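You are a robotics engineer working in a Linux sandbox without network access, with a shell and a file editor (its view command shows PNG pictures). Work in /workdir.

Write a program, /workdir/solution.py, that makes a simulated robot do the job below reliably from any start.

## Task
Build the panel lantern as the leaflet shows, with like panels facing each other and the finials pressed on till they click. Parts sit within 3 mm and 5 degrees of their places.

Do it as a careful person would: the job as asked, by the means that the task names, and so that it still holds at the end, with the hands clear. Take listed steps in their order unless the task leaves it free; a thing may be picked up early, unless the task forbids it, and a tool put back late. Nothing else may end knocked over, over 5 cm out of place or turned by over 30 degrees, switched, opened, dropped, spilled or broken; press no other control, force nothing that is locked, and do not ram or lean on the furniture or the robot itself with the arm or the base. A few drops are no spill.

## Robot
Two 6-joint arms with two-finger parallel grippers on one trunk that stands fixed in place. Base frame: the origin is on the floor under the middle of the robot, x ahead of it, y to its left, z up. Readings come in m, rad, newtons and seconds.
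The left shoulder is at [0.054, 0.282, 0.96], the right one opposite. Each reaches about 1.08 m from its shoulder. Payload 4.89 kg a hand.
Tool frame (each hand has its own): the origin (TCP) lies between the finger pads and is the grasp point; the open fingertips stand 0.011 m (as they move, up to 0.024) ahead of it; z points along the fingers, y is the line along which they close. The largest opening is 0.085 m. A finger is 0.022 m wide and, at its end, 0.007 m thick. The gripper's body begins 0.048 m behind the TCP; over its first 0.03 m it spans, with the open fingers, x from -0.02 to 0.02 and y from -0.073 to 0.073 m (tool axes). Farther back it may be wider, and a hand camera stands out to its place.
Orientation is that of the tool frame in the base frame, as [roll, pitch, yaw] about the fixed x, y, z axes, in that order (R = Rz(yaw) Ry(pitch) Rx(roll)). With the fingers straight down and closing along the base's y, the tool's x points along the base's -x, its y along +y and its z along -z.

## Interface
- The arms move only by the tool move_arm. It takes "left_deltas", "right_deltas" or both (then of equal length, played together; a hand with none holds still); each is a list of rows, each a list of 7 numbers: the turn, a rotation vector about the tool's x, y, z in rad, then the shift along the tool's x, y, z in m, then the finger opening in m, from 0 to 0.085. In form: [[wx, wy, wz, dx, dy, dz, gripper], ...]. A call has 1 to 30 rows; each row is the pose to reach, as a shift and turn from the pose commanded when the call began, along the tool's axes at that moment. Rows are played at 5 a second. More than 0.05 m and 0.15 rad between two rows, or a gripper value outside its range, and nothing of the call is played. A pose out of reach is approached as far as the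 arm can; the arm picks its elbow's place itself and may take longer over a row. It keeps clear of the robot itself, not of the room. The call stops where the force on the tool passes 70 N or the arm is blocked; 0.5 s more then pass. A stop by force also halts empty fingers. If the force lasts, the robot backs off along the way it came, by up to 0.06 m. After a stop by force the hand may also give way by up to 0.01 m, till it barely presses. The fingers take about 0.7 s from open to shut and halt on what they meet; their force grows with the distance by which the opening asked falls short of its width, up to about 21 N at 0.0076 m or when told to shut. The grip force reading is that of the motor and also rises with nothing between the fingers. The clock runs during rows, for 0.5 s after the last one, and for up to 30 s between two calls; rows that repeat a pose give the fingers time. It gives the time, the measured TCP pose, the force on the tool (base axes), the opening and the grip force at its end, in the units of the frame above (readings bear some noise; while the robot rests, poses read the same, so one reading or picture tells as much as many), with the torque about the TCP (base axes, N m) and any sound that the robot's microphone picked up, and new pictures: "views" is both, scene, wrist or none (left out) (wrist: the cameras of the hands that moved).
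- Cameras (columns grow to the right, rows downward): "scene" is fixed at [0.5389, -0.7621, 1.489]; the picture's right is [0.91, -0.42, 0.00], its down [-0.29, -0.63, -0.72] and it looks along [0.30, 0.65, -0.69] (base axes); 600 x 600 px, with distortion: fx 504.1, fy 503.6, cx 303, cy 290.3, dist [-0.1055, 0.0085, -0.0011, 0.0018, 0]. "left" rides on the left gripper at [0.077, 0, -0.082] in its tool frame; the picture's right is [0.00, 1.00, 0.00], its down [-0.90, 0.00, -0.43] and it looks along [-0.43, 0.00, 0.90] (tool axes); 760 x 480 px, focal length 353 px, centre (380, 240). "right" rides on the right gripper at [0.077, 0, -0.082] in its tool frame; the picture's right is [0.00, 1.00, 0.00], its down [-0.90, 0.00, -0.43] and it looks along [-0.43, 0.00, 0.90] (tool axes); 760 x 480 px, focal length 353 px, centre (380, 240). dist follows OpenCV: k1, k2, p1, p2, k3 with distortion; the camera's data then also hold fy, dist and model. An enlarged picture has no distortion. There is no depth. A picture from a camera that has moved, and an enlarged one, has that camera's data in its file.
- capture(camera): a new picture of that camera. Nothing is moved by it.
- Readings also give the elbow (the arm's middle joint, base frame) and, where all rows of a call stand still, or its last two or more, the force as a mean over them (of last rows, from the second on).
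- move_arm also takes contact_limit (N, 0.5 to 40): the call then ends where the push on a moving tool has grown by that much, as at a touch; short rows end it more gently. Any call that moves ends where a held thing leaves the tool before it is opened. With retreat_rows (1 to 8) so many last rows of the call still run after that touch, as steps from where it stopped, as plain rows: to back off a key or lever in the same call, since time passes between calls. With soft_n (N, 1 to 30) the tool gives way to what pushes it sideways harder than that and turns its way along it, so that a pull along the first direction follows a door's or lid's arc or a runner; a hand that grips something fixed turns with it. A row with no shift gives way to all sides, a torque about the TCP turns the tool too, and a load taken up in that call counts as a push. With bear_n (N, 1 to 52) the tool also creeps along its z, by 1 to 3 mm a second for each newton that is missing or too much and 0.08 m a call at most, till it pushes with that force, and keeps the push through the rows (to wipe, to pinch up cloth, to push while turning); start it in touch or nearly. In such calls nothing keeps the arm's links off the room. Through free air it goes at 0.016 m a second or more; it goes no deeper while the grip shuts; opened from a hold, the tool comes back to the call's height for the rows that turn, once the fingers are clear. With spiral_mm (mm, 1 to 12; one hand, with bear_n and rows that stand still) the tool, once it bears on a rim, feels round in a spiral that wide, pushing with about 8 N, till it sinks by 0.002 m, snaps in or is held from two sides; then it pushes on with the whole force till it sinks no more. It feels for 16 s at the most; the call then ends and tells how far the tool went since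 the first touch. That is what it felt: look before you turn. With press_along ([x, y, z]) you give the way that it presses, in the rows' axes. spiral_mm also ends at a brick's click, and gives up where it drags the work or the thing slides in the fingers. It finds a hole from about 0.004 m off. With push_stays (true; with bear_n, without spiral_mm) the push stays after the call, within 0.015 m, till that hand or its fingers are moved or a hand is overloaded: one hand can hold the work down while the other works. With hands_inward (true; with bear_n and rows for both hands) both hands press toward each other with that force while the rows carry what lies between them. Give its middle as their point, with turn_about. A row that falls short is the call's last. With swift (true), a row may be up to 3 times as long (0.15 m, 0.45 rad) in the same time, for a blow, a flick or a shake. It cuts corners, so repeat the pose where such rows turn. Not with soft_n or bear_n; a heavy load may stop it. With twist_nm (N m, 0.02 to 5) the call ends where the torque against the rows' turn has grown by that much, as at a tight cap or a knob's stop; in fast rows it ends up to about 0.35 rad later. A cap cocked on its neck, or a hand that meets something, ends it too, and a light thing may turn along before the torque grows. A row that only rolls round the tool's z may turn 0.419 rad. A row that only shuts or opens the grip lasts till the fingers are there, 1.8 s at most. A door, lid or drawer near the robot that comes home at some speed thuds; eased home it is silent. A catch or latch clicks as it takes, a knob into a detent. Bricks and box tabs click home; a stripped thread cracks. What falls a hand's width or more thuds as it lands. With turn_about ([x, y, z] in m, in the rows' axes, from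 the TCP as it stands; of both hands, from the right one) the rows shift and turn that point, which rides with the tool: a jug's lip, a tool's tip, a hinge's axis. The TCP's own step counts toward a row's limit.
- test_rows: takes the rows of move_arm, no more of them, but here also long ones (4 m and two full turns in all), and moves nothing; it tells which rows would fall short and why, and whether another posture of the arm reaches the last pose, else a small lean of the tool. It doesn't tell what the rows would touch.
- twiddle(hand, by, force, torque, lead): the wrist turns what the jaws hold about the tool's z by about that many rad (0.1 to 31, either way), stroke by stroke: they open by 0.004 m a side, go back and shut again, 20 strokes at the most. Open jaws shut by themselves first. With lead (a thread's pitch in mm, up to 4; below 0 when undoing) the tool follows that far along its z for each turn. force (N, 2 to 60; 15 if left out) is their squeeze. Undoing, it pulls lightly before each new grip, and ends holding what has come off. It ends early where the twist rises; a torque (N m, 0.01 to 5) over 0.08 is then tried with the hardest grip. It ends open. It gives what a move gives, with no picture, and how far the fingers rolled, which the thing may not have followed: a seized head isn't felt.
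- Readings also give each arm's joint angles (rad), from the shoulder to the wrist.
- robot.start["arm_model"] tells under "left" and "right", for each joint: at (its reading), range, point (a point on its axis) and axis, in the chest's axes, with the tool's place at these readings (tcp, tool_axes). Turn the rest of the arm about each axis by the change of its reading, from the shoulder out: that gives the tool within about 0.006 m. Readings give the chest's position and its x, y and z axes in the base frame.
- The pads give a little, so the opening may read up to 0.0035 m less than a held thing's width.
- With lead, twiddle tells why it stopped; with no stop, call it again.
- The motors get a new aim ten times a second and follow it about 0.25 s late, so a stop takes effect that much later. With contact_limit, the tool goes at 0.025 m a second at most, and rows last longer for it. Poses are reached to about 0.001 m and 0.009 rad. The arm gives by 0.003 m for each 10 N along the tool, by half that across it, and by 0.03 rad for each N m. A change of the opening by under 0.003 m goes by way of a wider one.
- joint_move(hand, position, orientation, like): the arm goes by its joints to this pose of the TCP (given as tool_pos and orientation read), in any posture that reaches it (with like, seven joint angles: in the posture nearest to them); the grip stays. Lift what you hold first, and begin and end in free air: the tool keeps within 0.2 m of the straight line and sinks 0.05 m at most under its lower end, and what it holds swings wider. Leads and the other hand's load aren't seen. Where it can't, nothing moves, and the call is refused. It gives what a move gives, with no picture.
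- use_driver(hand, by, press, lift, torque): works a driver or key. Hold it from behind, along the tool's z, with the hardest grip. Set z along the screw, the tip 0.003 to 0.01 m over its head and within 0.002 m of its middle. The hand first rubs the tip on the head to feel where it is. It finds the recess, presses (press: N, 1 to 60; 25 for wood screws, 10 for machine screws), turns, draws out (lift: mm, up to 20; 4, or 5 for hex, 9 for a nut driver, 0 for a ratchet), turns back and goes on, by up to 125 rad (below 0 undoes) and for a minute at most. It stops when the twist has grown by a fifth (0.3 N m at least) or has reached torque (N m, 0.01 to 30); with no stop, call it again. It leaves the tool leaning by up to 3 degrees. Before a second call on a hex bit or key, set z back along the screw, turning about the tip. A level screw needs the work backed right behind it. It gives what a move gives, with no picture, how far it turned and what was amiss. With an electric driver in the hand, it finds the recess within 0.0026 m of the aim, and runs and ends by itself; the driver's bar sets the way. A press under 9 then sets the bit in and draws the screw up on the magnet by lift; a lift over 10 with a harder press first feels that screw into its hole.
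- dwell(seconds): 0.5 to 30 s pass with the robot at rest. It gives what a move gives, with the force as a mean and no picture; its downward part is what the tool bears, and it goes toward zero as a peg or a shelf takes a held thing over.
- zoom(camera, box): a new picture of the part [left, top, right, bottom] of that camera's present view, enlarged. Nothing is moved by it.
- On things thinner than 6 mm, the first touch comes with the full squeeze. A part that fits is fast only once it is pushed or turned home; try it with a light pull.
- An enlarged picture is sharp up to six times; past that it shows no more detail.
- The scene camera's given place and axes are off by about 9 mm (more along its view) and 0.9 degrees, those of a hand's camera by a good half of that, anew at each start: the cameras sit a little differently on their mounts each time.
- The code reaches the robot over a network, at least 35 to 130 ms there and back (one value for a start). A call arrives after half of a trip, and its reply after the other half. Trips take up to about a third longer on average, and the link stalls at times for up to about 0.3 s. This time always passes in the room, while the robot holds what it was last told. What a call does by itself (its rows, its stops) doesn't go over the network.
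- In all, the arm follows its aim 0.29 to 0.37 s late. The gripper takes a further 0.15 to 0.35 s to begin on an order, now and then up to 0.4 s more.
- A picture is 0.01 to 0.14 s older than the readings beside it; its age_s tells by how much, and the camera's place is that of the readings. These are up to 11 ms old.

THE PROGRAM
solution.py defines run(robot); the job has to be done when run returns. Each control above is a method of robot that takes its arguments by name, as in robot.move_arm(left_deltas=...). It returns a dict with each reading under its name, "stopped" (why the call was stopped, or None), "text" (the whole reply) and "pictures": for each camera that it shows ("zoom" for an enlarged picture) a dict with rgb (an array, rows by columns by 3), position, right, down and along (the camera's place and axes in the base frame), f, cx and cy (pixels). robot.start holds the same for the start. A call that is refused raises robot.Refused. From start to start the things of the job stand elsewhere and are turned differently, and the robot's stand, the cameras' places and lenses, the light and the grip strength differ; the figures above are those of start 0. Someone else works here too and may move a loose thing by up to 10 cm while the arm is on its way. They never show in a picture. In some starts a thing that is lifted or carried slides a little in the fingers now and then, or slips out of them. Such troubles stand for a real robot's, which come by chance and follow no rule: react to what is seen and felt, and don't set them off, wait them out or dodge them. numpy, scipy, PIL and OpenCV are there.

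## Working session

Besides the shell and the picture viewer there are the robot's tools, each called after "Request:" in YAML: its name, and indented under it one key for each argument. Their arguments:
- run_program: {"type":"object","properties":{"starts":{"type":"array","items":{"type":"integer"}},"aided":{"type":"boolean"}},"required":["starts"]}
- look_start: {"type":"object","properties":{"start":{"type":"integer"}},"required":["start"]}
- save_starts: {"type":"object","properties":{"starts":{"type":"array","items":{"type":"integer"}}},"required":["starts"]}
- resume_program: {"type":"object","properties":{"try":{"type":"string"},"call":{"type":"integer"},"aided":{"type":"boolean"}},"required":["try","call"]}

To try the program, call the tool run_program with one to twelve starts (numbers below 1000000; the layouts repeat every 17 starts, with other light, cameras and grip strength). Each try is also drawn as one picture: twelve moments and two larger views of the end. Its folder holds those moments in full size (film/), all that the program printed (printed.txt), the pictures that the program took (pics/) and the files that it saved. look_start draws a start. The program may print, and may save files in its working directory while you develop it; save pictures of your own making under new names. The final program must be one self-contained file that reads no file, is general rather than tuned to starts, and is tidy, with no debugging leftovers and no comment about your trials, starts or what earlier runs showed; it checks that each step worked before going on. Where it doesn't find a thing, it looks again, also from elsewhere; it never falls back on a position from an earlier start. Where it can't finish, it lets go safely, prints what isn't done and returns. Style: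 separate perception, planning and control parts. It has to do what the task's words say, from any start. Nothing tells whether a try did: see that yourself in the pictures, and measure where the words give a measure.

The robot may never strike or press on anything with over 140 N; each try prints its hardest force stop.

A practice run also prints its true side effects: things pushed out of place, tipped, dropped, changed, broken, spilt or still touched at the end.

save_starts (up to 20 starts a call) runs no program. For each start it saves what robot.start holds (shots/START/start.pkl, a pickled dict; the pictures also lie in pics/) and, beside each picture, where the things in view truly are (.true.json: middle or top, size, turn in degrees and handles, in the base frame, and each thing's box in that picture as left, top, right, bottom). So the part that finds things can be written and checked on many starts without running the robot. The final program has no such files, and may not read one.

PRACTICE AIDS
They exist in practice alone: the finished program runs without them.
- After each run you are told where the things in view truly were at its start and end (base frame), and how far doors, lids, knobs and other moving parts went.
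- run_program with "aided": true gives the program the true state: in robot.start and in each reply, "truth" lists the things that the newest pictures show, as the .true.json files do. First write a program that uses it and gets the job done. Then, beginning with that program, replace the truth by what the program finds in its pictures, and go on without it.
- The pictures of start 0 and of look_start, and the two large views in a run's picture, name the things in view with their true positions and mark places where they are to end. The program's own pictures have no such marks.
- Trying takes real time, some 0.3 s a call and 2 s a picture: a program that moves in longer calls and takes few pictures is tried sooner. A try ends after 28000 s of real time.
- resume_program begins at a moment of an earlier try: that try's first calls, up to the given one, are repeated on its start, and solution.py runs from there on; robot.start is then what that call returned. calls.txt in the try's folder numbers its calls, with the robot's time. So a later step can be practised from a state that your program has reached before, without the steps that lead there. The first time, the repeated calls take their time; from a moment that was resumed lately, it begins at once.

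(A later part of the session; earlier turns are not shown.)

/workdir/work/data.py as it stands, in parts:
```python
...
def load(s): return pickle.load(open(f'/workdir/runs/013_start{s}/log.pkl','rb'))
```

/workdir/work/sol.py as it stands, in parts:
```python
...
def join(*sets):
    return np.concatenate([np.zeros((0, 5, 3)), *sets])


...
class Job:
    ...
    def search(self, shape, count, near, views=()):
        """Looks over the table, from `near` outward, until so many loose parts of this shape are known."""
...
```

Request:
run_program:
  starts: [0,1,2,3,6,7,8,9,10,12,13,16]
  aided: true

```text
start 0: the program ran to its end; ended at 458 s after 188 calls; force stops 0; side effects: none; picture: runs/019_start0/film.png
truly, at the start (base frame, m): battery candle middle [0.705, 0.177, 0.767], turned 114.0 degrees; opal chimney middle [0.707, -0.474, 0.765], turned 162.0 degrees; grooved post middle [0.769, 0.3, 0.835], turned -90.0 degrees; grooved post middle [0.834, 0.3, 0.835], turned -90.0 degrees; grooved post middle [0.899, 0.3, 0.835], turned -90.0 degrees; grooved post middle [0.964, 0.3, 0.835], turned -90.0 degrees; fabric panel middle [0.9, 0.19, 0.811], turned -90.0 degrees; fabric panel middle [0.768, 0.19, 0.812], turned -90.0 degrees; fabric panel middle [0.965, 0.19, 0.811], turned -90.0 degrees; fabric panel middle [0.835, 0.19, 0.811], turned -90.0 degrees; crown frame middle [0.914, -0.2, 0.769], turned -90.0 degrees; opal diffuser middle [0.895, -0.451, 0.76], turned 117.0 degrees; finial middle [0.728, -0.346, 0.764], turned -95.0 degrees; finial middle [0.766, -0.036, 0.764], turned 123.0 degrees; finial middle [0.841, -0.338, 0.764], turned 104.0 degrees; finial middle [0.91, -0.319, 0.764], turned -122.0 degrees
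truly, at the end (base frame, m): battery candle middle [0.919, 0.0, 0.799], turned 101.0 degrees; opal chimney middle [0.918, 0.0, 0.815], turned 22.0 degrees; grooved post middle [0.769, 0.3, 0.835], turned -90.0 degrees; grooved post middle [0.834, 0.299, 0.835], turned -90.0 degrees; grooved post middle [0.899, 0.3, 0.835], turned -90.0 degrees; grooved post middle [0.964, 0.3, 0.835], turned -90.0 degrees; fabric panel middle [0.9, 0.19, 0.811], turned -90.0 degrees; fabric panel middle [0.768, 0.19, 0.812], turned -90.0 degrees; fabric panel middle [0.965, 0.19, 0.811], turned -90.0 degrees; fabric panel middle [0.835, 0.19, 0.811], turned -90.0 degrees; crown frame middle [0.914, -0.2, 0.769], turned -90.0 degrees; opal diffuser middle [0.895, -0.451, 0.76], turned 117.0 degrees; finial middle [0.728, -0.346, 0.764], turned -95.0 degrees; finial middle [0.766, -0.036, 0.764], turned 123.0 degrees; finial middle [0.841, -0.338, 0.764], turned 104.0 degrees; finial middle [0.91, -0.319, 0.764], turned -122.0 degrees
candle: the candle is not where it was
post: there is no way to the place of the post
post: there is no way to the place of the post
post: there is no way to the place of the post
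post: there is no way to the place of the post
post: there is no way to the place of the post
Giving up: the post could not be fitted.
Not done: post, post, post, post, blue panel, blue panel, red panel, red panel, crown, diffuser, finial, finial, finial, finial.
t 458 s, cpu 49 s, 51 views, 188 calls, 226 MB

start 1: the program ran to its end; ended at 1051 s after 466 calls; force stops 0; side effects: none; picture: runs/019_start1/film.png
truly, at the start (base frame, m): battery candle middle [0.655, -0.078, 0.767], turned -30.0 degrees; opal chimney middle [0.682, -0.307, 0.789], turned 22.0 degrees; grooved post middle [0.719, 0.3, 0.835], turned -90.0 degrees; grooved post middle [0.784, 0.3, 0.835], turned -90.0 degrees; grooved post middle [0.849, 0.3, 0.835], turned -90.0 degrees; grooved post middle [0.914, 0.3, 0.835], turned -90.0 degrees; fabric panel middle [0.85, 0.19, 0.811], turned -90.0 degrees; fabric panel middle [0.718, 0.19, 0.811], turned -90.0 degrees; fabric panel middle [0.915, 0.19, 0.811], turned -90.0 degrees; fabric panel middle [0.785, 0.19, 0.811], turned -90.0 degrees; crown frame middle [0.864, -0.2, 0.769], turned -90.0 degrees; opal diffuser middle [0.745, -0.403, 0.765], turned 4.0 degrees; finial middle [0.761, 0.05, 0.764], turned -164.0 degrees; finial middle [0.738, -0.255, 0.764], turned 95.0 degrees; finial middle [0.726, 0.067, 0.764], turned -92.0 degrees; finial middle [1.019, -0.271, 0.75], turned -17.0 degrees
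truly, at the end (base frame, m): battery candle middle [0.869, 0.0, 0.799], turned 2.0 degrees; grooved post middle [0.811, -0.059, 0.839], turned -179.0 degrees; grooved post middle [0.927, 0.057, 0.839], turned -91.0 degrees; grooved post middle [0.927, -0.059, 0.839], turned -1.0 degrees; grooved post middle [0.811, 0.057, 0.839], turned -179.0 degrees; fabric panel middle [0.811, 0.0, 0.837], turned -90.0 degrees; fabric panel middle [0.869, -0.059, 0.837], turned 180.0 degrees; fabric panel middle [0.927, 0.0, 0.837], turned -90.0 degrees; fabric panel middle [0.869, 0.058, 0.837], turned 0.0 degrees; crown frame middle [0.87, 0.0, 0.903], turned -90.0 degrees; opal diffuser middle [0.87, 0.0, 0.915], turned 0.0 degrees; finial middle [0.927, 0.057, 0.921], turned -134.0 degrees; finial middle [0.927, -0.059, 0.921], turned 63.0 degrees; finial middle [0.811, -0.059, 0.921], turned -106.0 degrees; finial middle [0.811, 0.057, 0.921], turned 77.0 degrees
diffuser: the diffuser is not where it was
diffuser: the diffuser is no longer in the fingers
The lantern is built.
t 1051 s, cpu 105 s, 137 views, 466 calls, 184 MB

start 2: the program ran to its end; ended at 917 s after 405 calls; force stops 0; side effects: none; picture: runs/019_start2/film.png
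truly, at the start (base frame, m): battery candle middle [0.733, 0.083, 0.773], turned -112.0 degrees; opal chimney middle [0.638, -0.428, 0.765], turned 134.0 degrees; grooved post middle [0.719, 0.3, 0.835], turned -90.0 degrees; grooved post middle [0.784, 0.3, 0.835], turned -90.0 degrees; grooved post middle [0.849, 0.3, 0.835], turned -90.0 degrees; grooved post middle [0.914, 0.3, 0.835], turned -90.0 degrees; fabric panel middle [0.85, 0.19, 0.811], turned -90.0 degrees; fabric panel middle [0.718, 0.19, 0.812], turned -90.0 degrees; fabric panel middle [0.915, 0.19, 0.811], turned -90.0 degrees; fabric panel middle [0.785, 0.19, 0.811], turned -90.0 degrees; crown frame middle [0.864, -0.2, 0.769], turned -90.0 degrees; opal diffuser middle [0.922, -0.368, 0.765], turned 150.0 degrees; finial middle [0.646, 0.233, 0.752], turned 104.0 degrees; finial middle [0.641, 0.01, 0.752], turned 45.0 degrees; finial middle [0.628, -0.377, 0.752], turned -39.0 degrees; finial middle [0.77, -0.362, 0.764], turned -45.0 degrees
truly, at the end (base frame, m): battery candle middle [0.868, 0.0, 0.799], turned -127.0 degrees; grooved post middle [0.811, -0.058, 0.839], turned -180.0 degrees; grooved post middle [0.927, 0.058, 0.839], turned -91.0 degrees; grooved post middle [0.927, -0.058, 0.839], turned -1.0 degrees; grooved post middle [0.811, 0.058, 0.839], turned -178.0 degrees; fabric panel middle [0.811, 0.0, 0.837], turned -90.0 degrees; fabric panel middle [0.868, -0.058, 0.837], turned -179.0 degrees; fabric panel middle [0.927, 0.0, 0.837], turned -90.0 degrees; fabric panel middle [0.87, 0.059, 0.837], turned 0.0 degrees; crown frame middle [0.869, -0.001, 0.903], turned -90.0 degrees; opal diffuser middle [0.869, 0.0, 0.915], turned -180.0 degrees; finial middle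 [0.811, -0.058, 0.921], turned 104.0 degrees; finial middle [0.927, 0.058, 0.921], turned 104.0 degrees; finial middle [0.811, 0.058, 0.921], turned -38.0 degrees; finial middle [0.927, -0.058, 0.921], turned -76.0 degrees
The lantern is built.
t 917 s, cpu 88 s, 120 views, 405 calls, 241 MB

start 3: the program ran to its end; ended at 891 s after 375 calls; force stops 0; side effects: none; picture: runs/019_start3/film.png
truly, at the start (base frame, m): battery candle middle [0.648, 0.114, 0.761], turned 158.0 degrees; opal chimney middle [0.646, -0.18, 0.777], turned -52.0 degrees; grooved post middle [0.719, 0.35, 0.835], turned -90.0 degrees; grooved post middle [0.784, 0.35, 0.835], turned -90.0 degrees; grooved post middle [0.849, 0.35, 0.835], turned -90.0 degrees; grooved post middle [0.914, 0.35, 0.835], turned -90.0 degrees; fabric panel middle [0.85, 0.24, 0.811], turned -90.0 degrees; fabric panel middle [0.718, 0.24, 0.812], turned -90.0 degrees; fabric panel middle [0.915, 0.24, 0.811], turned -90.0 degrees; fabric panel middle [0.785, 0.24, 0.811], turned -90.0 degrees; crown frame middle [0.864, -0.15, 0.769], turned -90.0 degrees; opal diffuser middle [0.891, -0.32, 0.765], turned -38.0 degrees; finial middle [0.685, 0.046, 0.764], turned 169.0 degrees; finial middle [0.684, -0.006, 0.764], turned 146.0 degrees; finial middle [0.688, -0.288, 0.764], turned 56.0 degrees; finial middle [0.733, -0.262, 0.764], turned -112.0 degrees
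truly, at the end (base frame, m): battery candle middle [0.869, 0.049, 0.799], turned 174.0 degrees; opal chimney middle [0.869, 0.049, 0.815], turned -51.0 degrees; grooved post middle [0.811, -0.008, 0.839], turned 179.0 degrees; grooved post middle [0.927, 0.108, 0.839], turned -89.0 degrees; grooved post middle [0.927, -0.008, 0.839], turned 0.0 degrees; grooved post middle [0.81, 0.108, 0.839], turned -90.0 degrees; fabric panel middle [0.811, 0.051, 0.837], turned -90.0 degrees; fabric panel middle [0.868, 0.108, 0.837], turned 0.0 degrees; fabric panel middle [0.869, -0.008, 0.837], turned 0.0 degrees; crown frame middle [0.869, 0.05, 0.903], turned -90.0 degrees; opal diffuser middle [0.868, 0.051, 0.916], turned 0.0 degrees; finial middle [0.928, -0.009, 0.921], turned -176.0 degrees; finial middle [0.927, 0.108, 0.922], turned -153.0 degrees; finial middle [0.81, 0.108, 0.921], turned 88.0 degrees; finial middle [0.811, -0.008, 0.921], turned -175.0 degrees
The lantern is built.
t 891 s, cpu 98 s, 112 views, 375 calls, 242 MB

start 6: the program ran to its end; ended at 875 s after 397 calls; force stops 0; side effects: none; picture: runs/019_start6/film.png
truly, at the start (base frame, m): battery candle middle [0.658, -0.192, 0.768], turned -166.0 degrees; opal chimney middle [0.726, -0.088, 0.789], turned 40.0 degrees; grooved post middle [0.719, 0.3, 0.835], turned -90.0 degrees; grooved post middle [0.784, 0.3, 0.835], turned -90.0 degrees; grooved post middle [0.849, 0.3, 0.835], turned -90.0 degrees; grooved post middle [0.914, 0.3, 0.835], turned -90.0 degrees; fabric panel middle [0.85, 0.19, 0.811], turned -90.0 degrees; fabric panel middle [0.718, 0.19, 0.811], turned -90.0 degrees; fabric panel middle [0.915, 0.19, 0.811], turned -90.0 degrees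; fabric panel middle [0.785, 0.19, 0.811], turned -90.0 degrees; crown frame middle [0.864, -0.2, 0.769], turned -90.0 degrees; opal diffuser middle [0.851, -0.4, 0.765], turned -122.0 degrees; finial middle [0.656, -0.339, 0.752], turned -51.0 degrees; finial middle [0.708, 0.108, 0.764], turned -55.0 degrees; finial middle [0.73, 0.038, 0.764], turned -4.0 degrees; finial middle [0.676, -0.437, 0.752], turned -32.0 degrees
truly, at the end (base frame, m): battery candle middle [0.869, 0.0, 0.799], turned 100.0 degrees; opal chimney middle [0.869, 0.0, 0.815], turned 40.0 degrees; grooved post middle [0.811, -0.059, 0.839], turned -179.0 degrees; grooved post middle [0.927, 0.058, 0.839], turned -91.0 degrees; grooved post middle [0.927, -0.058, 0.839], turned -1.0 degrees; grooved post middle [0.811, 0.058, 0.839], turned 180.0 degrees; fabric panel middle [0.811, -0.001, 0.837], turned -90.0 degrees; fabric panel middle [0.869, -0.058, 0.837], turned -180.0 degrees; fabric panel middle [0.927, -0.001, 0.837], turned -90.0 degrees; fabric panel middle [0.869, 0.058, 0.837], turned 0.0 degrees; crown frame middle [0.869, 0.0, 0.903], turned -90.0 degrees; opal diffuser middle [0.87, 0.0, 0.915], turned -90.0 degrees; finial middle [0.811, -0.059, 0.921], turned -4.0 degrees; finial middle [0.927, -0.058, 0.921], turned -119.0 degrees; finial middle [0.927, 0.058, 0.921], turned 55.0 degrees; finial middle [0.811, 0.058, 0.921], turned -48.0 degrees
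The lantern is built.
t 875 s, cpu 89 s, 113 views, 397 calls, 236 MB

start 7: the program ran to its end; ended at 1295 s after 555 calls; force stops 0; side effects: none; picture: runs/019_start7/film.png
truly, at the start (base frame, m): battery candle middle [0.642, 0.234, 0.761], turned -120.0 degrees; opal chimney middle [0.724, -0.141, 0.789], turned 12.0 degrees; grooved post middle [0.719, 0.3, 0.835], turned -90.0 degrees; grooved post middle [0.784, 0.3, 0.835], turned -90.0 degrees; grooved post middle [0.849, 0.3, 0.835], turned -90.0 degrees; grooved post middle [0.914, 0.3, 0.835], turned -90.0 degrees; fabric panel middle [0.85, 0.19, 0.811], turned -90.0 degrees; fabric panel middle [0.718, 0.19, 0.812], turned -90.0 degrees; fabric panel middle [0.915, 0.19, 0.811], turned -90.0 degrees; fabric panel middle [0.785, 0.19, 0.811], turned -90.0 degrees; crown frame middle [0.864, -0.2, 0.769], turned -90.0 degrees; opal diffuser middle [0.894, -0.446, 0.761], turned -113.0 degrees; finial middle [1.007, -0.107, 0.752], turned 124.0 degrees; finial middle [0.638, -0.082, 0.752], turned -67.0 degrees; finial middle [0.718, 0.027, 0.764], turned 107.0 degrees; finial middle [0.646, -0.031, 0.752], turned -24.0 degrees
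truly, at the end (base frame, m): battery candle middle [0.869, 0.0, 0.799], turned -120.0 degrees; opal chimney middle [0.868, -0.001, 0.815], turned 12.0 degrees; grooved post middle [0.811, -0.059, 0.839], turned 179.0 degrees; grooved post middle [0.927, 0.057, 0.839], turned -90.0 degrees; grooved post middle [0.927, -0.059, 0.839], turned -1.0 degrees; grooved post middle [0.811, 0.057, 0.839], turned -179.0 degrees; fabric panel middle [0.811, -0.001, 0.837], turned -90.0 degrees; fabric panel middle [0.869, -0.058, 0.837], turned 180.0 degrees; fabric panel middle [0.928, -0.001, 0.837], turned -90.0 degrees; fabric panel middle [0.869, 0.057, 0.837], turned 0.0 degrees; crown frame middle [0.869, -0.001, 0.903], turned -90.0 degrees; opal diffuser middle [0.87, 0.0, 0.915], turned -90.0 degrees; finial middle [0.811, 0.057, 0.921], turned 51.0 degrees; finial middle [0.811, -0.059, 0.921], turned -23.0 degrees; finial middle [0.927, -0.059, 0.921], turned 107.0 degrees; finial middle [0.927, 0.057, 0.921], turned 5.0 degrees
blue panel: the blue panel does not go in
The lantern is built.
t 1295 s, cpu 104 s, 161 views, 555 calls, 223 MB

start 8: the program ran to its end; ended at 857 s after 379 calls; force stops 0; side effects: none; picture: runs/019_start8/film.png
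truly, at the start (base frame, m): battery candle middle [0.701, 0.187, 0.773], turned -128.0 degrees; opal chimney middle [0.679, -0.003, 0.789], turned 25.0 degrees; grooved post middle [0.719, 0.4, 0.835], turned -90.0 degrees; grooved post middle [0.784, 0.4, 0.835], turned -90.0 degrees; grooved post middle [0.849, 0.4, 0.835], turned -90.0 degrees; grooved post middle [0.914, 0.4, 0.835], turned -90.0 degrees; fabric panel middle [0.85, 0.29, 0.811], turned -90.0 degrees; fabric panel middle [0.718, 0.29, 0.811], turned -90.0 degrees; fabric panel middle [0.915, 0.29, 0.811], turned -90.0 degrees; fabric panel middle [0.785, 0.29, 0.811], turned -90.0 degrees; crown frame middle [0.864, -0.1, 0.769], turned -90.0 degrees; opal diffuser middle [0.727, -0.282, 0.765], turned -94.0 degrees; finial middle [0.976, 0.043, 0.752], turned -51.0 degrees; finial middle [0.742, 0.015, 0.764], turned 149.0 degrees; finial middle [0.877, -0.203, 0.764], turned 123.0 degrees; finial middle [0.854, -0.306, 0.764], turned 28.0 degrees
truly, at the end (base frame, m): battery candle middle [0.869, 0.1, 0.799], turned -173.0 degrees; opal chimney middle [0.869, 0.1, 0.815], turned 40.0 degrees; grooved post middle [0.811, 0.042, 0.839], turned 180.0 degrees; grooved post middle [0.927, 0.041, 0.839], turned -90.0 degrees; grooved post middle [0.811, 0.158, 0.839], turned -90.0 degrees; grooved post middle [0.927, 0.157, 0.839], turned -90.0 degrees; fabric panel middle [0.927, 0.099, 0.837], turned -90.0 degrees; fabric panel middle [0.869, 0.157, 0.837], turned 0.0 degrees; fabric panel middle [0.811, 0.1, 0.837], turned -90.0 degrees; fabric panel middle [0.87, 0.041, 0.837], turned 0.0 degrees; crown frame middle [0.869, 0.099, 0.903], turned -90.0 degrees; opal diffuser middle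 [0.869, 0.1, 0.916], turned -90.0 degrees; finial middle [0.976, 0.043, 0.752], turned -51.0 degrees; finial middle [0.927, 0.041, 0.921], turned 119.0 degrees; finial middle [0.811, 0.042, 0.921], turned 138.0 degrees; finial middle [0.927, 0.157, 0.921], turned 28.0 degrees
finial: the finial cannot be taken straight to its place
finial: the finial cannot be taken straight to its place
finial: the finial cannot be taken straight to its place
finial: the finial cannot be taken straight to its place
finial: the finial cannot be taken straight to its place
Giving up: the finial could not be fitted.
Not done: finial.
t 857 s, cpu 94 s, 117 views, 379 calls, 206 MB

start 9: the program ran to its end; ended at 904 s after 395 calls; force stops 0; side effects: none; picture: runs/019_start9/film.png
truly, at the start (base frame, m): battery candle middle [0.64, 0.196, 0.761], turned -70.0 degrees; opal chimney middle [0.735, -0.205, 0.789], turned 87.0 degrees; grooved post middle [0.719, 0.2, 0.835], turned -90.0 degrees; grooved post middle [0.784, 0.2, 0.835], turned -90.0 degrees; grooved post middle [0.849, 0.2, 0.835], turned -90.0 degrees; grooved post middle [0.914, 0.2, 0.835], turned -90.0 degrees; fabric panel middle [0.85, 0.09, 0.811], turned -90.0 degrees; fabric panel middle [0.718, 0.09, 0.812], turned -90.0 degrees; fabric panel middle [0.915, 0.09, 0.811], turned -90.0 degrees; fabric panel middle [0.785, 0.09, 0.811], turned -90.0 degrees; crown frame middle [0.864, -0.3, 0.769], turned -90.0 degrees; opal diffuser middle [0.937, -0.514, 0.765], turned -46.0 degrees; finial middle [0.653, -0.167, 0.75], turned 93.0 degrees; finial middle [0.765, -0.542, 0.752], turned -90.0 degrees; finial middle [0.728, -0.044, 0.764], turned 47.0 degrees; finial middle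 [0.732, -0.122, 0.764], turned 51.0 degrees
truly, at the end (base frame, m): battery candle middle [0.869, -0.1, 0.799], turned -71.0 degrees; opal chimney middle [0.868, -0.1, 0.815], turned 87.0 degrees; grooved post middle [0.927, -0.158, 0.839], turned 180.0 degrees; grooved post middle [0.811, -0.159, 0.839], turned 180.0 degrees; grooved post middle [0.927, -0.042, 0.839], turned -1.0 degrees; grooved post middle [0.81, -0.042, 0.839], turned 179.0 degrees; fabric panel middle [0.927, -0.099, 0.837], turned -90.0 degrees; fabric panel middle [0.869, -0.158, 0.837], turned -180.0 degrees; fabric panel middle [0.81, -0.101, 0.837], turned -90.0 degrees; fabric panel middle [0.868, -0.042, 0.837], turned 0.0 degrees; crown frame middle [0.869, -0.1, 0.903], turned -90.0 degrees; opal diffuser middle [0.869, -0.1, 0.916], turned 0.0 degrees; finial middle [0.81, -0.041, 0.921], turned 143.0 degrees; finial middle [0.811, -0.159, 0.921], turned -75.0 degrees; finial middle [0.927, -0.159, 0.921], turned 1.0 degrees; finial middle [0.927, -0.042, 0.921], turned 51.0 degrees
The lantern is built.
t 904 s, cpu 90 s, 113 views, 395 calls, 232 MB

start 10: the program ran to its end; ended at 967 s after 445 calls; force stops 0; side effects: none; picture: runs/019_start10/film.png
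truly, at the start (base frame, m): battery candle middle [0.679, -0.248, 0.773], turned -93.0 degrees; opal chimney middle [0.643, -0.184, 0.783], turned 84.0 degrees; grooved post middle [0.719, 0.3, 0.835], turned -90.0 degrees; grooved post middle [0.784, 0.3, 0.835], turned -90.0 degrees; grooved post middle [0.849, 0.3, 0.835], turned -90.0 degrees; grooved post middle [0.914, 0.3, 0.835], turned -90.0 degrees; fabric panel middle [0.85, 0.19, 0.811], turned -90.0 degrees; fabric panel middle [0.718, 0.19, 0.811], turned -90.0 degrees; fabric panel middle [0.915, 0.19, 0.811], turned -90.0 degrees; fabric panel middle [0.785, 0.19, 0.811], turned -90.0 degrees; crown frame middle [0.864, -0.2, 0.769], turned -90.0 degrees; opal diffuser middle [0.864, -0.444, 0.761], turned -124.0 degrees; finial middle [0.624, 0.039, 0.752], turned -138.0 degrees; finial middle [0.744, -0.282, 0.764], turned -43.0 degrees; finial middle [0.703, -0.107, 0.764], turned 33.0 degrees; finial middle [0.956, -0.313, 0.764], turned -151.0 degrees
truly, at the end (base frame, m): opal chimney middle [0.869, -0.001, 0.815], turned 10.0 degrees; grooved post middle [0.811, -0.059, 0.839], turned 179.0 degrees; grooved post middle [0.927, 0.057, 0.839], turned -89.0 degrees; grooved post middle [0.927, -0.059, 0.839], turned -1.0 degrees; grooved post middle [0.811, 0.058, 0.839], turned 180.0 degrees; fabric panel middle [0.811, -0.001, 0.837], turned -90.0 degrees; fabric panel middle [0.868, -0.058, 0.837], turned -180.0 degrees; fabric panel middle [0.927, -0.001, 0.837], turned -90.0 degrees; fabric panel middle [0.87, 0.057, 0.837], turned 0.0 degrees; crown frame middle [0.869, -0.001, 0.903], turned -90.0 degrees; opal diffuser middle [0.869, 0.0, 0.915], turned -90.0 degrees; finial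 middle [0.927, 0.057, 0.921], turned -107.0 degrees; finial middle [0.811, 0.058, 0.921], turned -105.0 degrees; finial middle [0.811, -0.059, 0.921], turned 16.0 degrees; finial middle [0.927, -0.058, 0.921], turned 179.0 degrees
finial: the finial is not where it was
The lantern is built.
t 967 s, cpu 110 s, 136 views, 445 calls, 260 MB

start 12: the program ran to its end; ended at 708 s after 328 calls; force stops 0; side effects: none; picture: runs/019_start12/film.png
truly, at the start (base frame, m): battery candle middle [0.638, 0.03, 0.761], turned 67.0 degrees; opal chimney middle [0.646, -0.436, 0.766], turned -52.0 degrees; grooved post middle [0.719, 0.3, 0.835], turned -90.0 degrees; grooved post middle [0.784, 0.3, 0.835], turned -90.0 degrees; grooved post middle [0.849, 0.3, 0.835], turned -90.0 degrees; grooved post middle [0.914, 0.3, 0.835], turned -90.0 degrees; fabric panel middle [0.85, 0.19, 0.811], turned -90.0 degrees; fabric panel middle [0.718, 0.19, 0.812], turned -90.0 degrees; fabric panel middle [0.915, 0.19, 0.811], turned -90.0 degrees; fabric panel middle [0.785, 0.19, 0.811], turned -90.0 degrees; crown frame middle [0.864, -0.2, 0.769], turned -90.0 degrees; opal diffuser middle [0.878, -0.406, 0.765], turned -146.0 degrees; finial middle [0.733, -0.142, 0.764], turned 25.0 degrees; finial middle [0.813, 0.13, 0.764], turned -7.0 degrees; finial middle [0.641, -0.07, 0.752], turned 167.0 degrees; finial middle [0.655, -0.292, 0.75], turned -92.0 degrees
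truly, at the end (base frame, m): battery candle middle [0.87, 0.0, 0.799], turned 52.0 degrees; opal chimney middle [0.869, -0.001, 0.815], turned -108.0 degrees; grooved post middle [0.719, 0.3, 0.835], turned -92.0 degrees; grooved post middle [0.927, 0.057, 0.839], turned -90.0 degrees; grooved post middle [0.927, -0.058, 0.839], turned -1.0 degrees; grooved post middle [0.914, 0.3, 0.835], turned -90.0 degrees; fabric panel middle [0.849, 0.19, 0.811], turned -90.0 degrees; fabric panel middle [0.719, 0.19, 0.811], turned -90.0 degrees; fabric panel middle [0.914, 0.19, 0.811], turned -90.0 degrees; fabric panel middle [0.784, 0.19, 0.811], turned -90.0 degrees; crown frame middle [0.864, -0.2, 0.769], turned -90.0 degrees; opal diffuser middle [0.878, -0.406, 0.765], turned -146.0 degrees; finial middle [0.733, -0.142, 0.764], turned 25.0 degrees; finial middle [0.734, 0.0, 0.764], turned -156.0 degrees; finial middle [0.641, -0.07, 0.752], turned 167.0 degrees; finial middle [0.655, -0.292, 0.75], turned -92.0 degrees
post: the post does not go in
post: the fingers closed to 8 mm on the post
post: the fingers closed to 8 mm on the post
post: the fingers closed to 8 mm on the post
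post: the fingers closed to 8 mm on the post
Giving up: the post could not be fitted.
Not done: post, post, blue panel, blue panel, red panel, red panel, crown, diffuser, finial, finial, finial, finial.
t 708 s, cpu 61 s, 68 views, 328 calls, 210 MB

start 13: the program ran to its end; ended at 885 s after 375 calls; force stops 0; side effects: none; picture: runs/019_start13/film.png
truly, at the start (base frame, m): battery candle middle [0.646, -0.052, 0.761], turned -105.0 degrees; opal chimney middle [0.688, -0.384, 0.789], turned 94.0 degrees; grooved post middle [0.719, 0.25, 0.835], turned -90.0 degrees; grooved post middle [0.784, 0.25, 0.835], turned -90.0 degrees; grooved post middle [0.849, 0.25, 0.835], turned -90.0 degrees; grooved post middle [0.914, 0.25, 0.835], turned -90.0 degrees; fabric panel middle [0.85, 0.14, 0.811], turned -90.0 degrees; fabric panel middle [0.718, 0.14, 0.811], turned -90.0 degrees; fabric panel middle [0.915, 0.14, 0.811], turned -90.0 degrees; fabric panel middle [0.785, 0.14, 0.811], turned -90.0 degrees; crown frame middle [0.864, -0.25, 0.769], turned -90.0 degrees; opal diffuser middle [0.867, -0.492, 0.761], turned -45.0 degrees; finial middle [0.809, 0.062, 0.764], turned 165.0 degrees; finial middle [0.7, -0.452, 0.764], turned 138.0 degrees; finial middle [0.727, -0.498, 0.752], turned -131.0 degrees; finial middle [0.763, -0.132, 0.764], turned -114.0 degrees
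truly, at the end (base frame, m): battery candle middle [0.868, -0.056, 0.803], turned -109.0 degrees; opal chimney middle [0.869, -0.055, 0.819], turned 122.0 degrees; grooved post middle [0.924, -0.115, 0.846], turned -93.0 degrees; grooved post middle [0.93, 0.001, 0.841], turned -93.0 degrees; grooved post middle [0.808, -0.112, 0.845], turned -93.0 degrees; grooved post middle [0.814, 0.009, 0.84], turned 177.0 degrees; fabric panel middle [0.927, -0.056, 0.842], turned -93.0 degrees; fabric panel middle [0.719, 0.14, 0.811], turned -90.0 degrees; fabric panel middle [0.803, -0.056, 0.93], turned -92.0 degrees; fabric panel middle [0.784, 0.14, 0.811], turned -90.0 degrees; crown frame middle [0.864, -0.25, 0.769], turned -90.0 degrees; opal diffuser middle [0.867, -0.493, 0.761], turned -45.0 degrees; finial middle [0.705, 0.009, 0.764], turned 150.0 degrees; finial middle [0.7, -0.452, 0.764], turned 138.0 degrees; finial middle [0.727, -0.498, 0.752], turned -131.0 degrees; finial middle [0.763, -0.132, 0.764], turned -114.0 degrees
blue panel: the blue panel sits 2.6 mm and 0.3 degrees off
blue panel: the blue panel does not go in
blue panel: no blue panel is to be found
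blue panel: no blue panel is to be found
blue panel: no blue panel is to be found
Giving up: the blue panel could not be fitted.
Not done: blue panel, red panel, red panel, crown, diffuser, finial, finial, finial, finial.
t 884 s, cpu 83 s, 111 views, 375 calls, 236 MB

start 16: the program ran to its end; ended at 1165 s after 530 calls; force stops 0; side effects: none; picture: runs/019_start16/film.png
truly, at the start (base frame, m): battery candle middle [0.653, -0.121, 0.767], turned -167.0 degrees; opal chimney middle [0.819, -0.342, 0.782], turned -180.0 degrees; grooved post middle [0.719, 0.4, 0.835], turned -90.0 degrees; grooved post middle [0.784, 0.4, 0.835], turned -90.0 degrees; grooved post middle [0.849, 0.4, 0.835], turned -90.0 degrees; grooved post middle [0.914, 0.4, 0.835], turned -90.0 degrees; fabric panel middle [0.85, 0.29, 0.811], turned -90.0 degrees; fabric panel middle [0.718, 0.29, 0.811], turned -90.0 degrees; fabric panel middle [0.915, 0.29, 0.811], turned -90.0 degrees; fabric panel middle [0.785, 0.29, 0.811], turned -90.0 degrees; crown frame middle [0.864, -0.1, 0.769], turned -90.0 degrees; opal diffuser middle [0.703, -0.295, 0.765], turned -95.0 degrees; finial middle [0.641, -0.057, 0.752], turned -17.0 degrees; finial middle [0.742, 0.116, 0.764], turned -127.0 degrees; finial middle [0.68, 0.142, 0.764], turned -85.0 degrees; finial middle [0.658, -0.203, 0.752], turned 102.0 degrees
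truly, at the end (base frame, m): grooved post middle [0.811, 0.042, 0.839], turned 180.0 degrees; grooved post middle [0.927, 0.041, 0.839], turned -90.0 degrees; grooved post middle [0.811, 0.157, 0.839], turned -91.0 degrees; fabric panel middle [0.869, 0.157, 0.837], turned 0.0 degrees; fabric panel middle [0.811, 0.099, 0.837], turned -90.0 degrees; fabric panel middle [0.869, 0.041, 0.837], turned 0.0 degrees; crown frame middle [0.869, 0.1, 0.903], turned -90.0 degrees; opal diffuser middle [0.869, 0.1, 0.915], turned -90.0 degrees; finial middle [0.811, 0.042, 0.921], turned -16.0 degrees; finial middle [0.927, 0.041, 0.921], turned -127.0 degrees; finial middle [0.927, 0.158, 0.921], turned 5.0 degrees; finial middle [0.811, 0.157, 0.921], turned 54.0 degrees
post: the post does not go in
The lantern is built.
t 1165 s, cpu 96 s, 126 views, 530 calls, 229 MB
```

```bash
cd /workdir/work; cat > lg.sh <<'E'
#!/bin/bash
# lg.sh run from-regex to-regex|count
f=/workdir/runs/$1/log.txt
n=$(grep -n -m${4:-1} -- "$2" $f | tail -1 | cut -d: -f1)
tail -n +$n $f | head -${3:-60} | sed "s/{'contact_limit': /L/; s/('load', array(/ld/; s/the force on the tool changed.*push on/touch/; s/the force on the tool changed[^.]*/touch/; s/stopped in row/row/; s/ (\(left\|right\) hand)//; s/  */ /g; s/\[ /[/g" | cut -c1-${W:-170}
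E
chmod +x lg.sh; cat > st.py <<'E'
import sys,re,glob,collections
tot=collections.defaultdict(lambda:[0,0])
for d in sorted(glob.glob(f'/workdir/runs/{sys.argv[1]}_start*'),key=lambda s:int(s.split('start')[1])):
    L=open(d+'/log.txt').read().split('\n'); out=[]
    for l in L:
        m=re.search(r'> install (\w+)',l)
        if m: out.append(' '+m.group(1)[:2]+':'); cur=m.group(1)
        if not out: continue
        m=re.search(r'> carry_out .* (left|right) t(\S+)',l)
        if m: out.append(m.group(1)[0].upper()+m.group(2))
        if '< plunge True' in l: out.append('+'); tot[cur][0]+=1
        if '< plunge False' in l: out.append('-'); tot[cur][1]+=1
        if '! install' in l: out.append('!')
    print(d.split('start')[1],''.join(out))
print(dict(tot))
E
python3 st.py 019
```

```text
0  ca:! ca:R30+ ch:R30+ po:L55+! po:L55+! po:L55+! po:L55+! po:L55+!
1  ca:L30+ ch:R30-+ po:L40----+ po:L25--+ po:L25+ po:L25+ bl:L65+ bl:L30+ re:R15+ re:L15+ cr:R30+ di:R30! di:R30! di:R30+ fi:R30+ fi:L30+ fi:R30+ fi:L30+
2  ca:R30+ ch:R30+ po:L40+ po:L25+ po:L25-+ po:L25-+ bl:L55+ bl:L30+ re:R15----+ re:L15+ cr:R30+ di:R30+ fi:R30+ fi:L30+ fi:L30+ fi:R30-+
3  ca:L30+ ch:R30+ po:L40-+ po:L25+ po:L25-+ po:L25-+ bl:L55+ bl:L15+ re:L30+ re:L15+ cr:R30+ di:R30-+ fi:L30+ fi:L30+ fi:R30+ fi:L30+
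6  ca:R30+ ch:R30--+ po:L40+ po:L25+ po:L25+ po:L25-+ bl:L65+ bl:L30+ re:R15+ re:L15+ cr:R30-+ di:R30------+ fi:R30+ fi:L30+ fi:R15+ fi:R30--+
7  ca:L30+ ch:R30+ po:L40+ po:L25+ po:L25-+ po:L25------+ bl:L55------+ bl:L30------------------+! bl:L30+ re:R15+ re:L15+ cr:R30+ di:R30+ fi:R30+ fi:L30+ fi:L30+ fi:R45^+
8  ca:L30+ ch:L30+ po:L25+ po:L25+ po:L25+ po:L25+ bl:L45+ bl:L15+ re:L30+ re:L15+ cr:R30+ di:R30+ fi:L30+ fi:R45-----+ fi:R30+ fi:! fi:! fi:! fi:! fi:!
9  ca:L30+ ch:R30+ po:R25+ po:L40+ po:L40+ po:L25-+ bl:R45^-----+ bl:L30-+ re:R15+ re:L30+ cr:R30+ di:R30+ fi:R30+ fi:R30+ fi:R30+ fi:R60^+
10  ca:R30--+ ch:R30-+ po:L40-+ po:L25-+ po:L25+ po:L25--+ bl:L55+ bl:L30+ re:R15-+ re:L15--+ cr:R30+ di:R30+ fi:R30+ fi:L30+ fi:R30-+ fi:! fi:R30+
12  ca:R30+ ch:R45+ po:L40+ po:L25+ po:L25------------------------------------! po:L25! po:L25! po:L25! po:L25!
13  ca:R30+ ch:R30+ po:R40-+ po:L40+ po:L25+ po:L25-+ bl:R55-+ bl:L30+! bl:R15------------------! bl:! bl:! bl:!
16  ca:L30+ ch:R30+ po:L25+ po:L25+ po:L25------------------+! po:L25--------+ po:L25+ bl:L45-+ bl:L15+ re:L30+ re:L15------+ cr:R30+ di:R30+ fi:L30--+ fi:L30---+ fi:R15+ fi:L30+
{'candle': [12, 2], 'chimney': [12, 4], 'post': [48, 88], 'blue': [21, 50], 'red': [18, 13], 'crown': [9, 1], 'diffuser': [9, 7], 'finial': [35, 14]}
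```

```bash
cd /workdir/work; ./lg.sh 019_start12 "install post 2" 48; grep -n "fit .* post\|fit .* base" ../runs/019_start12/log.txt | tail -22 | sed 's/  */ /g' | cut -c1-170
```

```text
 299.0 > install post 2
 299.0 > carry_out post@[-150. 300. 57.] t0 left t25 c0.4 (0, 0)
 299.0 > pick post@[-150. 300. 57.] t0 left t25 c0.4 (0, 0)
 303.7 #131 l 13 rows [-168. 300.1 166. ] e [0.6 0.2 0.5] 0.23 F [-0.6 0.1 0.4] w35.9 sl207 
 303.7 > confirm left post@[-150. 300. 57.] t0
 303.7 view 41 l f610 eye [-278.6 303.3 207.5]
 303.7 fit 144 post [41] 0.74/127 mid [-150. 299.9 56.9] d0 [-0.4 -0.1 -0.2] dR [-0. -0. 0.1] tilt0.1 TRUE-fit [0.5 0.7 1.4] t0
 307.6 #133 l 14 rows [-155.7 299.9 108.6] e [0.4 0. 1.9] 0.19 F [-0.5 1.1 -0.2] w35.9 sl203 L4} 
 309.2 #134 l 1 rows [-155.7 299.9 108.6] e [0.3 0. 1.2] 0.17 F [0.1 0. -0.3] w17.7 sl203 
 311.7 #135 l 8 rows [-156.3 299.1 138.2] e [-0.3 -0.8 0.8] 0.19 F [0.3 0.1 -0.4] w17.7 sl209 L10} ld[-150.4, 298.9, 7.4])) 
 311.7 > insert post@[-150. 299. 88.] t0 left t25 c0.4 (0, 0)
 311.7 > park right
 316.3 #136 r 18 rows [-389.1 -519.8 345.3] e [-0.6 -0.4 2.1] 0.34 F [0.1 0.9 -0.3] w85.4 sl242 
 316.3 < park True
 322.5 #137 l 24 rows [-57.1 -49.4 144.6] e [1.6 2.2 -1.5] 0.33 F [-0.5 0.3 1.3] w17.7 sl70 ld[-57.3, -54.8, 13.7])) 
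 326.9 #138 r 16 rows [-118.3 -108.5 117.1] e [-2. -2.5 1. ] 0.24 F [-0.2 -0.5 -0.5] w85.4 sl247 
 326.9 > measure left
 326.9 view 42 l f395 eye [-53.5 61.6 186.2]
 326.9 view 43 r f452 eye [-207.4 -179.5 130.9]
 326.9 fit 145 base [42, 43] 0.78/151 mid [-0.1 0.6 4.1] d0 [0.4 0.5 -0. ] dR [0. -0. 0.2] tilt0.0 
 326.9 fit 146 post [42, 43] 0.57/269 mid [-57.6 -55.2 95.5] d0 [0.8 0.8 0.8] dR [0.6 -0.9 0.9] tilt1.1 TRUE-fit [1.1 0.8 -13.2] t1
 328.6 #141 l 1 rows [-55.7 -49.2 144.5] e [1.2 1.7 -0.6] 0.44 F [0.5 1.8 3.9] w17.7 sl66 ld[-56.6, -54.7, 14.4])) 
 328.6 > plunge left post@[-57. -55. 95.] t0 left t25 c0.4 (0, 0) [0. 0. 0.]
 329.7 #142 l 10 rows [-56.1 -49.2 144.6] e [0.8 1.7 17.5] 0.46 F [0.9 0.3 1.4] w17.7 sl67 L2} ld[-56.9, -54.7, 14.5])) row 3: touch; the commanded pose now lies on the r
 330.8 #143 l 1 rows [-55.5 -50.3 148. ] e [1.4 0.6 0.4] 0.17 F [0.4 -0.7 0.6] w17.7 sl64 ld[-57. , -56.5, 18. ])) 
 330.8 < plunge False
 330.8 > plunge left post@[-57. -57. 99.] t0 left t25 c0.4 (0, 0) [-0.1 -0. -0. ]
 333.9 #144 l 11 rows [-56.7 -51.4 127.5] e [0.3 -0.5 0.4] 0.17 F [-1.1 1.5 0.2] w17.7 sl70 L2} ld[-58.2, -57.6, -2.5])) 
 335.6 #145 l 8 rows [-57.3 -51.2 124.6] e [-0.3 -0.3 8.5] 0.15 F [0.9 -0.6 -0.5] w17.7 sl72 L3} ld[-58.2, -57.6, -5.4])) row 5: touch; the commanded pose now lies on the
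 336.9 #146 l 2 rows [-58.4 -51. 131.6] e [-1.4 -0.1 -1.5] 0.53 F [2.2 -0.8 -0.6] w17.7 sl73 ld[-58.4, -57.4, 1.6])) 
 336.9 < plunge False
 336.9 > plunge left post@[-59. -58. 83.] t1 left t25 c0.4 (0, 0) [-0.2 0.4 -0. ]
 339.2 #147 l 7 rows [-57.6 -50.5 128.1] e [-0.4 -0. 1. ] 0.30 F [1.5 -1.2 0.2] w17.7 sl72 L2} ld[-58.4, -57.5, -1.9])) 
 340.6 #148 l 8 rows [-57.1 -50.9 124.9] e [0.1 -0.4 8.8] 0.07 F [0.1 -0.5 1.3] w17.7 sl71 L3} ld[-58.4, -57.3, -5.1])) row 4: touch; the commanded pose now lies on the r
 341.9 #149 l 2 rows [-57.2 -50.8 133. ] e [-0. -0.3 -0.1] 0.14 F [0.6 0.3 -0.3] w17.7 sl70 ld[-58.3, -57.5, 3. ])) 
 341.9 < plunge False
 341.9 > plunge left post@[-58. -57. 84.] t0 left t25 c0.4 (0, 0) [0.1 0.7 0. ]
 344.2 #150 l 7 rows [-56.4 -51. 127.7] e [0.5 -0.8 0.6] 0.11 F [-0.6 0. -0.2] w17.7 sl70 L2} ld[-57.9, -57.4, -2.3])) 
 345.9 #151 l 8 rows [-56.9 -50.9 124.7] e [-0. -0.7 8.6] 0.07 F [0.2 0.1 1.3] w17.7 sl71 L3} ld[-58.2, -57.3, -5.3])) row 5: touch; the commanded pose now lies on the ro
 347.2 #152 l 2 rows [-57.4 -49.9 132.6] e [-0.5 0.3 -0.5] 0.29 F [0.7 -1. -1.7] w17.7 sl71 ld[-58.4, -57. , 2.6])) 
 347.2 < plunge False
 347.2 > plunge left post@[-59. -57. 84.] t0 left t25 c0.4 (0, 0) [-0.1 0.9 -0. ]
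 348.7 #153 l 7 rows [-57.2 -50.1 132.5] e [-0.1 -0.1 5.4] 0.29 F [1.3 -1.6 -0.5] w17.7 sl71 L2} ld[-58.3, -57.2, 2.5])) row 5: touch; the commanded pose now lies on the 
 349.8 #154 l 1 rows [-57.6 -49.9 134.2] e [-0.5 0.1 -1.3] 0.41 F [2. -1.8 -1.7] w17.7 sl72 ld[-58.6, -57.2, 4.2])) 
 349.8 < plunge False
 349.8 > plunge left post@[-59. -57. 85.] t0 left t25 c0.4 (0, 0) [-0. 1.1 -0. ]
 351.3 #155 l 7 rows [-57.2 -50. 131.7] e [-0.2 -0.2 4.6] 0.18 F [1.5 -1.9 -0.9] w17.7 sl71 L2} ld[-58.3, -56.8, 1.7])) row 5: touch; the commanded pose now lies on the r
 352.4 #156 l 1 rows [-56.9 -49.5 135.3] e [0.1 0.3 0.6] 0.54 F [0.8 -2.4 -2. ] w17.7 sl71 ld[-58. , -57.1, 5.3])) 
243: 285.3 fit 141 post [37, 38] 0.73/244 mid [54. 59. 92.3] d0 [-0. -0. -1.8] dR [-0.1 -0.2 -0.8] tilt0.0 TRUE-fit [ 0.5 0.6 -0.1] t0
257: 299.0 fit 142 base [39, 40] 0.74/62 mid [-0.5 0.1 4.2] d0 [ 0.1 -0.3 -0.1] dR [ 0. 0. -0.] tilt0.0 
258: 299.0 fit 143 post [39, 40] 0.74/306 mid [58.4 57.4 61. ] d0 [ 0.6 -0.7 -0.2] dR [-0.1 0. -0.1] tilt0.1 TRUE-fit [0.1 0.2 1.2] t0
265: 303.7 fit 144 post [41] 0.74/127 mid [-150. 299.9 56.9] d0 [-0.4 -0.1 -0.2] dR [-0. -0. 0.1] tilt0.1 TRUE-fit [0.5 0.7 1.4] t0
278: 326.9 fit 145 base [42, 43] 0.78/151 mid [-0.1 0.6 4.1] d0 [ 0.4 0.5 -0. ] dR [ 0. -0. 0.2] tilt0.0 
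279: 326.9 fit 146 post [42, 43] 0.57/269 mid [-57.6 -55.2 95.5] d0 [0.8 0.8 0.8] dR [ 0.6 -0.9 0.9] tilt1.1 TRUE-fit [ 1.1 0.8 -13.2] t1
313: 363.1 fit 147 base [44, 45] 0.74/110 mid [-0.5 0.8 3.9] d0 [-0.3 0.2 -0.3] dR [-0. -0. 0.] tilt0.0 
314: 363.1 fit 148 post [44, 45] 0.52/276 mid [-57.8 -55.9 97.9] d0 [-0.8 -0.7 0.2] dR [-0.6 0.4 -0.9] tilt0.8 TRUE-fit [ 0.3 -0.5 -13.6] t1
349: 405.6 fit 149 base [46, 47] 0.64/88 mid [-0.6 0.4 4.6] d0 [-0.1 -0.4 0.8] dR [-0. 0. 0.1] tilt0.0 
350: 405.6 fit 150 post [46, 47] 0.63/246 mid [-60.3 -57.3 94.1] d0 [-0.2 0.1 -2.7] dR [ 0.2 0.2 -0.5] tilt0.3 TRUE-fit [ 0.8 -0.1 -10.8] t0
390: 458.1 fit 151 post [48, 49] 0.58/259 mid [-147.8 302. 101.4] d0 [ 0.1 0.6 -0.5] dR [-0.1 0.1 0.7] tilt0.2 TRUE-fit [ 0.3 0.6 -10.1] t0
426: 501.0 fit 152 post [50, 51] 0.57/245 mid [-149.7 299.5 102.4] d0 [-1. -0.6 3.5] dR [-0.1 0.3 -0.7] tilt0.2 TRUE-fit [ 1.2 0.1 -14.1] t0
463: 542.5 fit 153 post [52, 53] 0.56/277 mid [-151.3 299.4 98.4] d0 [-0.2 0.5 -2.5] dR [0. 0.2 0.5] tilt0.1 TRUE-fit [ 0.7 0.2 -11.2] t0
505: 592.5 fit 154 post [54, 55] 0.44/334 mid [-150.9 300.2 95.5] d0 [-0.6 1.1 -2.6] dR [ 0. 0. -1.] tilt0.1 TRUE-fit [ 1.4 0.4 -37.3] t0
516: 600.5 fit 155 post [56] 0.43/135 mid [-149.7 300.3 95.7] d0 [ 0.7 -0. 0.2] dR [-0.1 0.4 0.2] tilt0.4 TRUE-fit [ 0.2 0.3 -37.5] t0
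529: 618.6 fit 156 post [57, 58] 0.40/334 mid [-150.9 300.1 94.5] d0 [-0.1 -0.1 -1.1] dR [ 0. 0.1 -0. ] tilt0.0 TRUE-fit [ 1.3 0.5 -36.2] t0
540: 626.8 fit 157 post [59] 0.42/137 mid [-149.1 300. 94.8] d0 [-0.2 -0.1 0.3] dR [-0. 1.3 0.4] tilt1.4 TRUE-fit [ -0.4 0.6 -36.5] t0
553: 644.7 fit 158 post [60, 61] 0.42/334 mid [-151.3 299.8 93.6] d0 [ 0. 0. -0.8] dR [ 0.2 -0.3 -0.5] tilt0.3 TRUE-fit [ 1.8 0.8 -35.4] t0
564: 653.1 fit 159 post [62] 0.45/136 mid [-151. 299.9 93.4] d0 [ 1.1 -0.2 -0.3] dR [-0.2 -0.5 -0.1] tilt0.8 TRUE-fit [ 1.5 0.7 -35.1] t0
577: 671.0 fit 160 post [63, 64] 0.43/334 mid [-150.9 299.9 94.4] d0 [-0.2 -0.6 0.8] dR [-0.5 0.4 0.4] tilt0.3 TRUE-fit [ 1.4 0.7 -36.2] t0
588: 679.2 fit 161 post [65] 0.42/136 mid [-152.2 300.5 93.9] d0 [ 0.2 0.5 -0.5] dR [-0.1 -1.1 0.3] tilt1.0 TRUE-fit [ 2.7 0.1 -35.6] t0
601: 697.4 fit 162 post [66, 67] 0.41/334 mid [-150.5 300.2 94.9] d0 [0.5 0.6 0.4] dR [ 0.2 -0.1 0.2] tilt0.1 TRUE-fit [ 1. 0.4 -36.6] t0
```

```bash
cd /workdir/runs; grep -m2 -o "stopped in row.*" 019_start12/log.txt; grep -h -m3 "commanded" 019_start12/calls.txt | cut -c1-400; python3 - <<'E'
import pickle
o=pickle.load(open('/workdir/runs/018_start5/out.pkl','rb'))
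print([x[3] for x in o if x[3]][:4])
E
cd /workdir/work; cat > big.py <<'E'
import sys,re,glob
import numpy as np
thr=float(sys.argv[2]) if len(sys.argv)>2 else 3
for d in sorted(glob.glob(f'/workdir/runs/{sys.argv[1]}_start*'),key=lambda s:int(s.split('start')[1])):
    last=''; n=0
    for l in open(d+'/log.txt'):
        m=re.search(r'> (\w+)',l)
        if m: last=m.group(1)
        m=re.search(r'fit (\d+) ([a-z ]+) (\[[\d, ]*\]) (\S+) .*d0 (\[.*?\]).*tilt(\S+) TRUE-fit \[(.*?)\] t(\S+)',l)
        if m:
            e=np.array(m.group(7).split(),float)
            if thr<np.linalg.norm(e)<45 and n<9: n+=1; print(d.split('start')[1],l.split()[0],last,m.group(1),m.group(2),m.group(3),m.group(4),'err',e,'tilt',m.group(6),m.group(8))
E
python3 big.py 019 3.3
```

```text
stopped in row 5 (right hand): touch; the commanded pose now lies on the row's line, as far along as the tool got
stopped in row 4 (right hand): touch; the commanded pose now lies on the row's line, as far along as the tool got
["stopped in row 20 (left hand): the force on the tool changed by as much as was asked; the commanded pose now lies on the row's line, as far along as the tool got", "stopped in row 6 (left hand): the force on the tool changed by as much as was asked; the commanded pose now lies on the row's line, as far along as the tool got", "stopped in row 8 (left hand): the force on the tool changed by as much as was asked; the commanded pose now lies on the row's line, as far along as the tool got", "stopped in row 7 (left hand): the force on the tool changed by as much as was asked; the commanded pose now lies on the row's line, as far along as the tool got"]
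0 279.7 inspect 129 post [34, 35] 0.69/353 err [ 0.4 -1.9  2.8] tilt 0.2 0
2 449.3 measure 167 red panel [59, 60] 0.50/244 err [-0.8 -0.3 -7.5] tilt 0.5 0
2 460.0 measure 171 red panel [61, 62] 0.48/194 err [-1.1  0.4 -7. ] tilt 0.6 0
2 477.8 measure 175 red panel [63, 64] 0.47/187 err [-1.   0.2 -7.1] tilt 0.4 0
2 495.8 measure 179 red panel [65, 66] 0.52/187 err [-0.4 -0.4 -7.1] tilt 0.3 1
2 513.8 measure 183 red panel [67, 68] 0.47/194 err [-1.5  0.2 -7.7] tilt 0.4 1
6 679.1 measure 196 finial [88, 89] 0.38/53 err [-3.  -0.6  1.7] tilt 0.5 0
7 425.8 measure 157 blue panel [51, 52] 0.71/103 err [1.2 0.1 4.4] tilt 0.8 0
7 457.9 measure 164 blue panel [56, 57] 0.52/197 err [  0.3   0.3 -15.4] tilt 0.5 0
7 468.6 measure 168 blue panel [58, 59] 0.44/154 err [  1.   -1.2 -18. ] tilt 0.4 1
7 485.8 measure 172 blue panel [60, 61] 0.44/149 err [  1.1  -0.4 -15.7] tilt 1.0 1
7 503.1 measure 176 blue panel [62, 63] 0.44/147 err [  0.5  -0.6 -16.3] tilt 0.4 1
7 520.0 measure 180 blue panel [64, 65] 0.46/136 err [  0.8  -0.3 -19.5] tilt 1.1 0
7 537.2 measure 184 blue panel [66, 67] 0.46/171 err [  0.7  -0.9 -19.2] tilt 0.7 1
7 554.0 measure 188 blue panel [68, 69] 0.44/162 err [  0.7  -0.4 -22.9] tilt 0.6 0
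7 570.2 measure 192 blue panel [70, 71] 0.55/153 err [  2.2   1.8 -23. ] tilt 0.4 0
8 805.7 release 274 finial [105, 106] 0.53/66 err [-0.9 -1.4  3.5] tilt 0.0 0
9 439.6 measure 162 blue panel [53, 54] 0.67/143 err [ 1.2 -2.5  4.1] tilt 0.5 1
9 449.7 measure 166 blue panel [55, 56] 0.68/146 err [ 1.3 -3.1  3.4] tilt 0.5 1
9 462.2 release 168 blue panel [57, 58] 0.64/85 err [-0.4 -1.7  2.9] tilt 0.8 0
12 326.9 measure 146 post [42, 43] 0.57/269 err [  1.1   0.8 -13.2] tilt 1.1 1
12 363.1 measure 148 post [44, 45] 0.52/276 err [  0.3  -0.5 -13.6] tilt 0.8 1
12 405.6 measure 150 post [46, 47] 0.63/246 err [  0.8  -0.1 -10.8] tilt 0.3 0
12 458.1 measure 151 post [48, 49] 0.58/259 err [  0.3   0.6 -10.1] tilt 0.2 0
12 501.0 measure 152 post [50, 51] 0.57/245 err [  1.2   0.1 -14.1] tilt 0.2 0
12 542.5 measure 153 post [52, 53] 0.56/277 err [  0.7   0.2 -11.2] tilt 0.1 0
12 592.5 inspect 154 post [54, 55] 0.44/334 err [  1.4   0.4 -37.3] tilt 0.1 0
12 600.5 confirm 155 post [56] 0.43/135 err [  0.2   0.3 -37.5] tilt 0.4 0
12 618.6 inspect 156 post [57, 58] 0.40/334 err [  1.3   0.5 -36.2] tilt 0.0 0
13 577.8 release 211 blue panel [78, 79] 0.71/71 err [-0.3 -1.3  3.9] tilt 0.3 0
13 587.8 confirm 212 blue panel [80] 0.71/38 err [-0.7 -1.3  4. ] tilt 0.2 0
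13 605.8 measure 215 post [81, 82] 0.47/224 err [-1.3 -1.7  8.2] tilt 0.7 3
13 605.8 measure 216 post [81, 82] 0.66/147 err [ 0.6 -2.2  2.4] tilt 0.7 3
13 605.8 measure 217 blue panel [81, 82] 0.23/213 err [-0.5 13.9  0.3] tilt 2.6 19
13 632.7 measure 220 post [83, 84] 0.56/148 err [-1.  -2.3  8. ] tilt 1.3 3
13 643.1 measure 224 post [85, 86] 0.64/148 err [-1.  -2.3  8. ] tilt 1.5 3
13 653.2 measure 228 post [87, 88] 0.66/149 err [-1.  -2.3  8.3] tilt 1.7 3
13 653.2 measure 229 post [87, 88] 0.65/163 err [-0.3 -2.5  2.3] tilt 3.2 5
16 276.4 measure 121 post [34, 35] 0.62/256 err [ -0.7  -0.  -11.8] tilt 0.2 0
16 317.8 measure 123 post [36, 37] 0.63/203 err [-0.5  0.6 -9.2] tilt 0.5 0
16 360.8 measure 125 post [38, 39] 0.68/242 err [-0.5  0.2 -4.3] tilt 0.4 0
16 467.9 measure 130 post [45, 46] 0.66/235 err [-0.2 -0.2 -5.6] tilt 0.6 1
```

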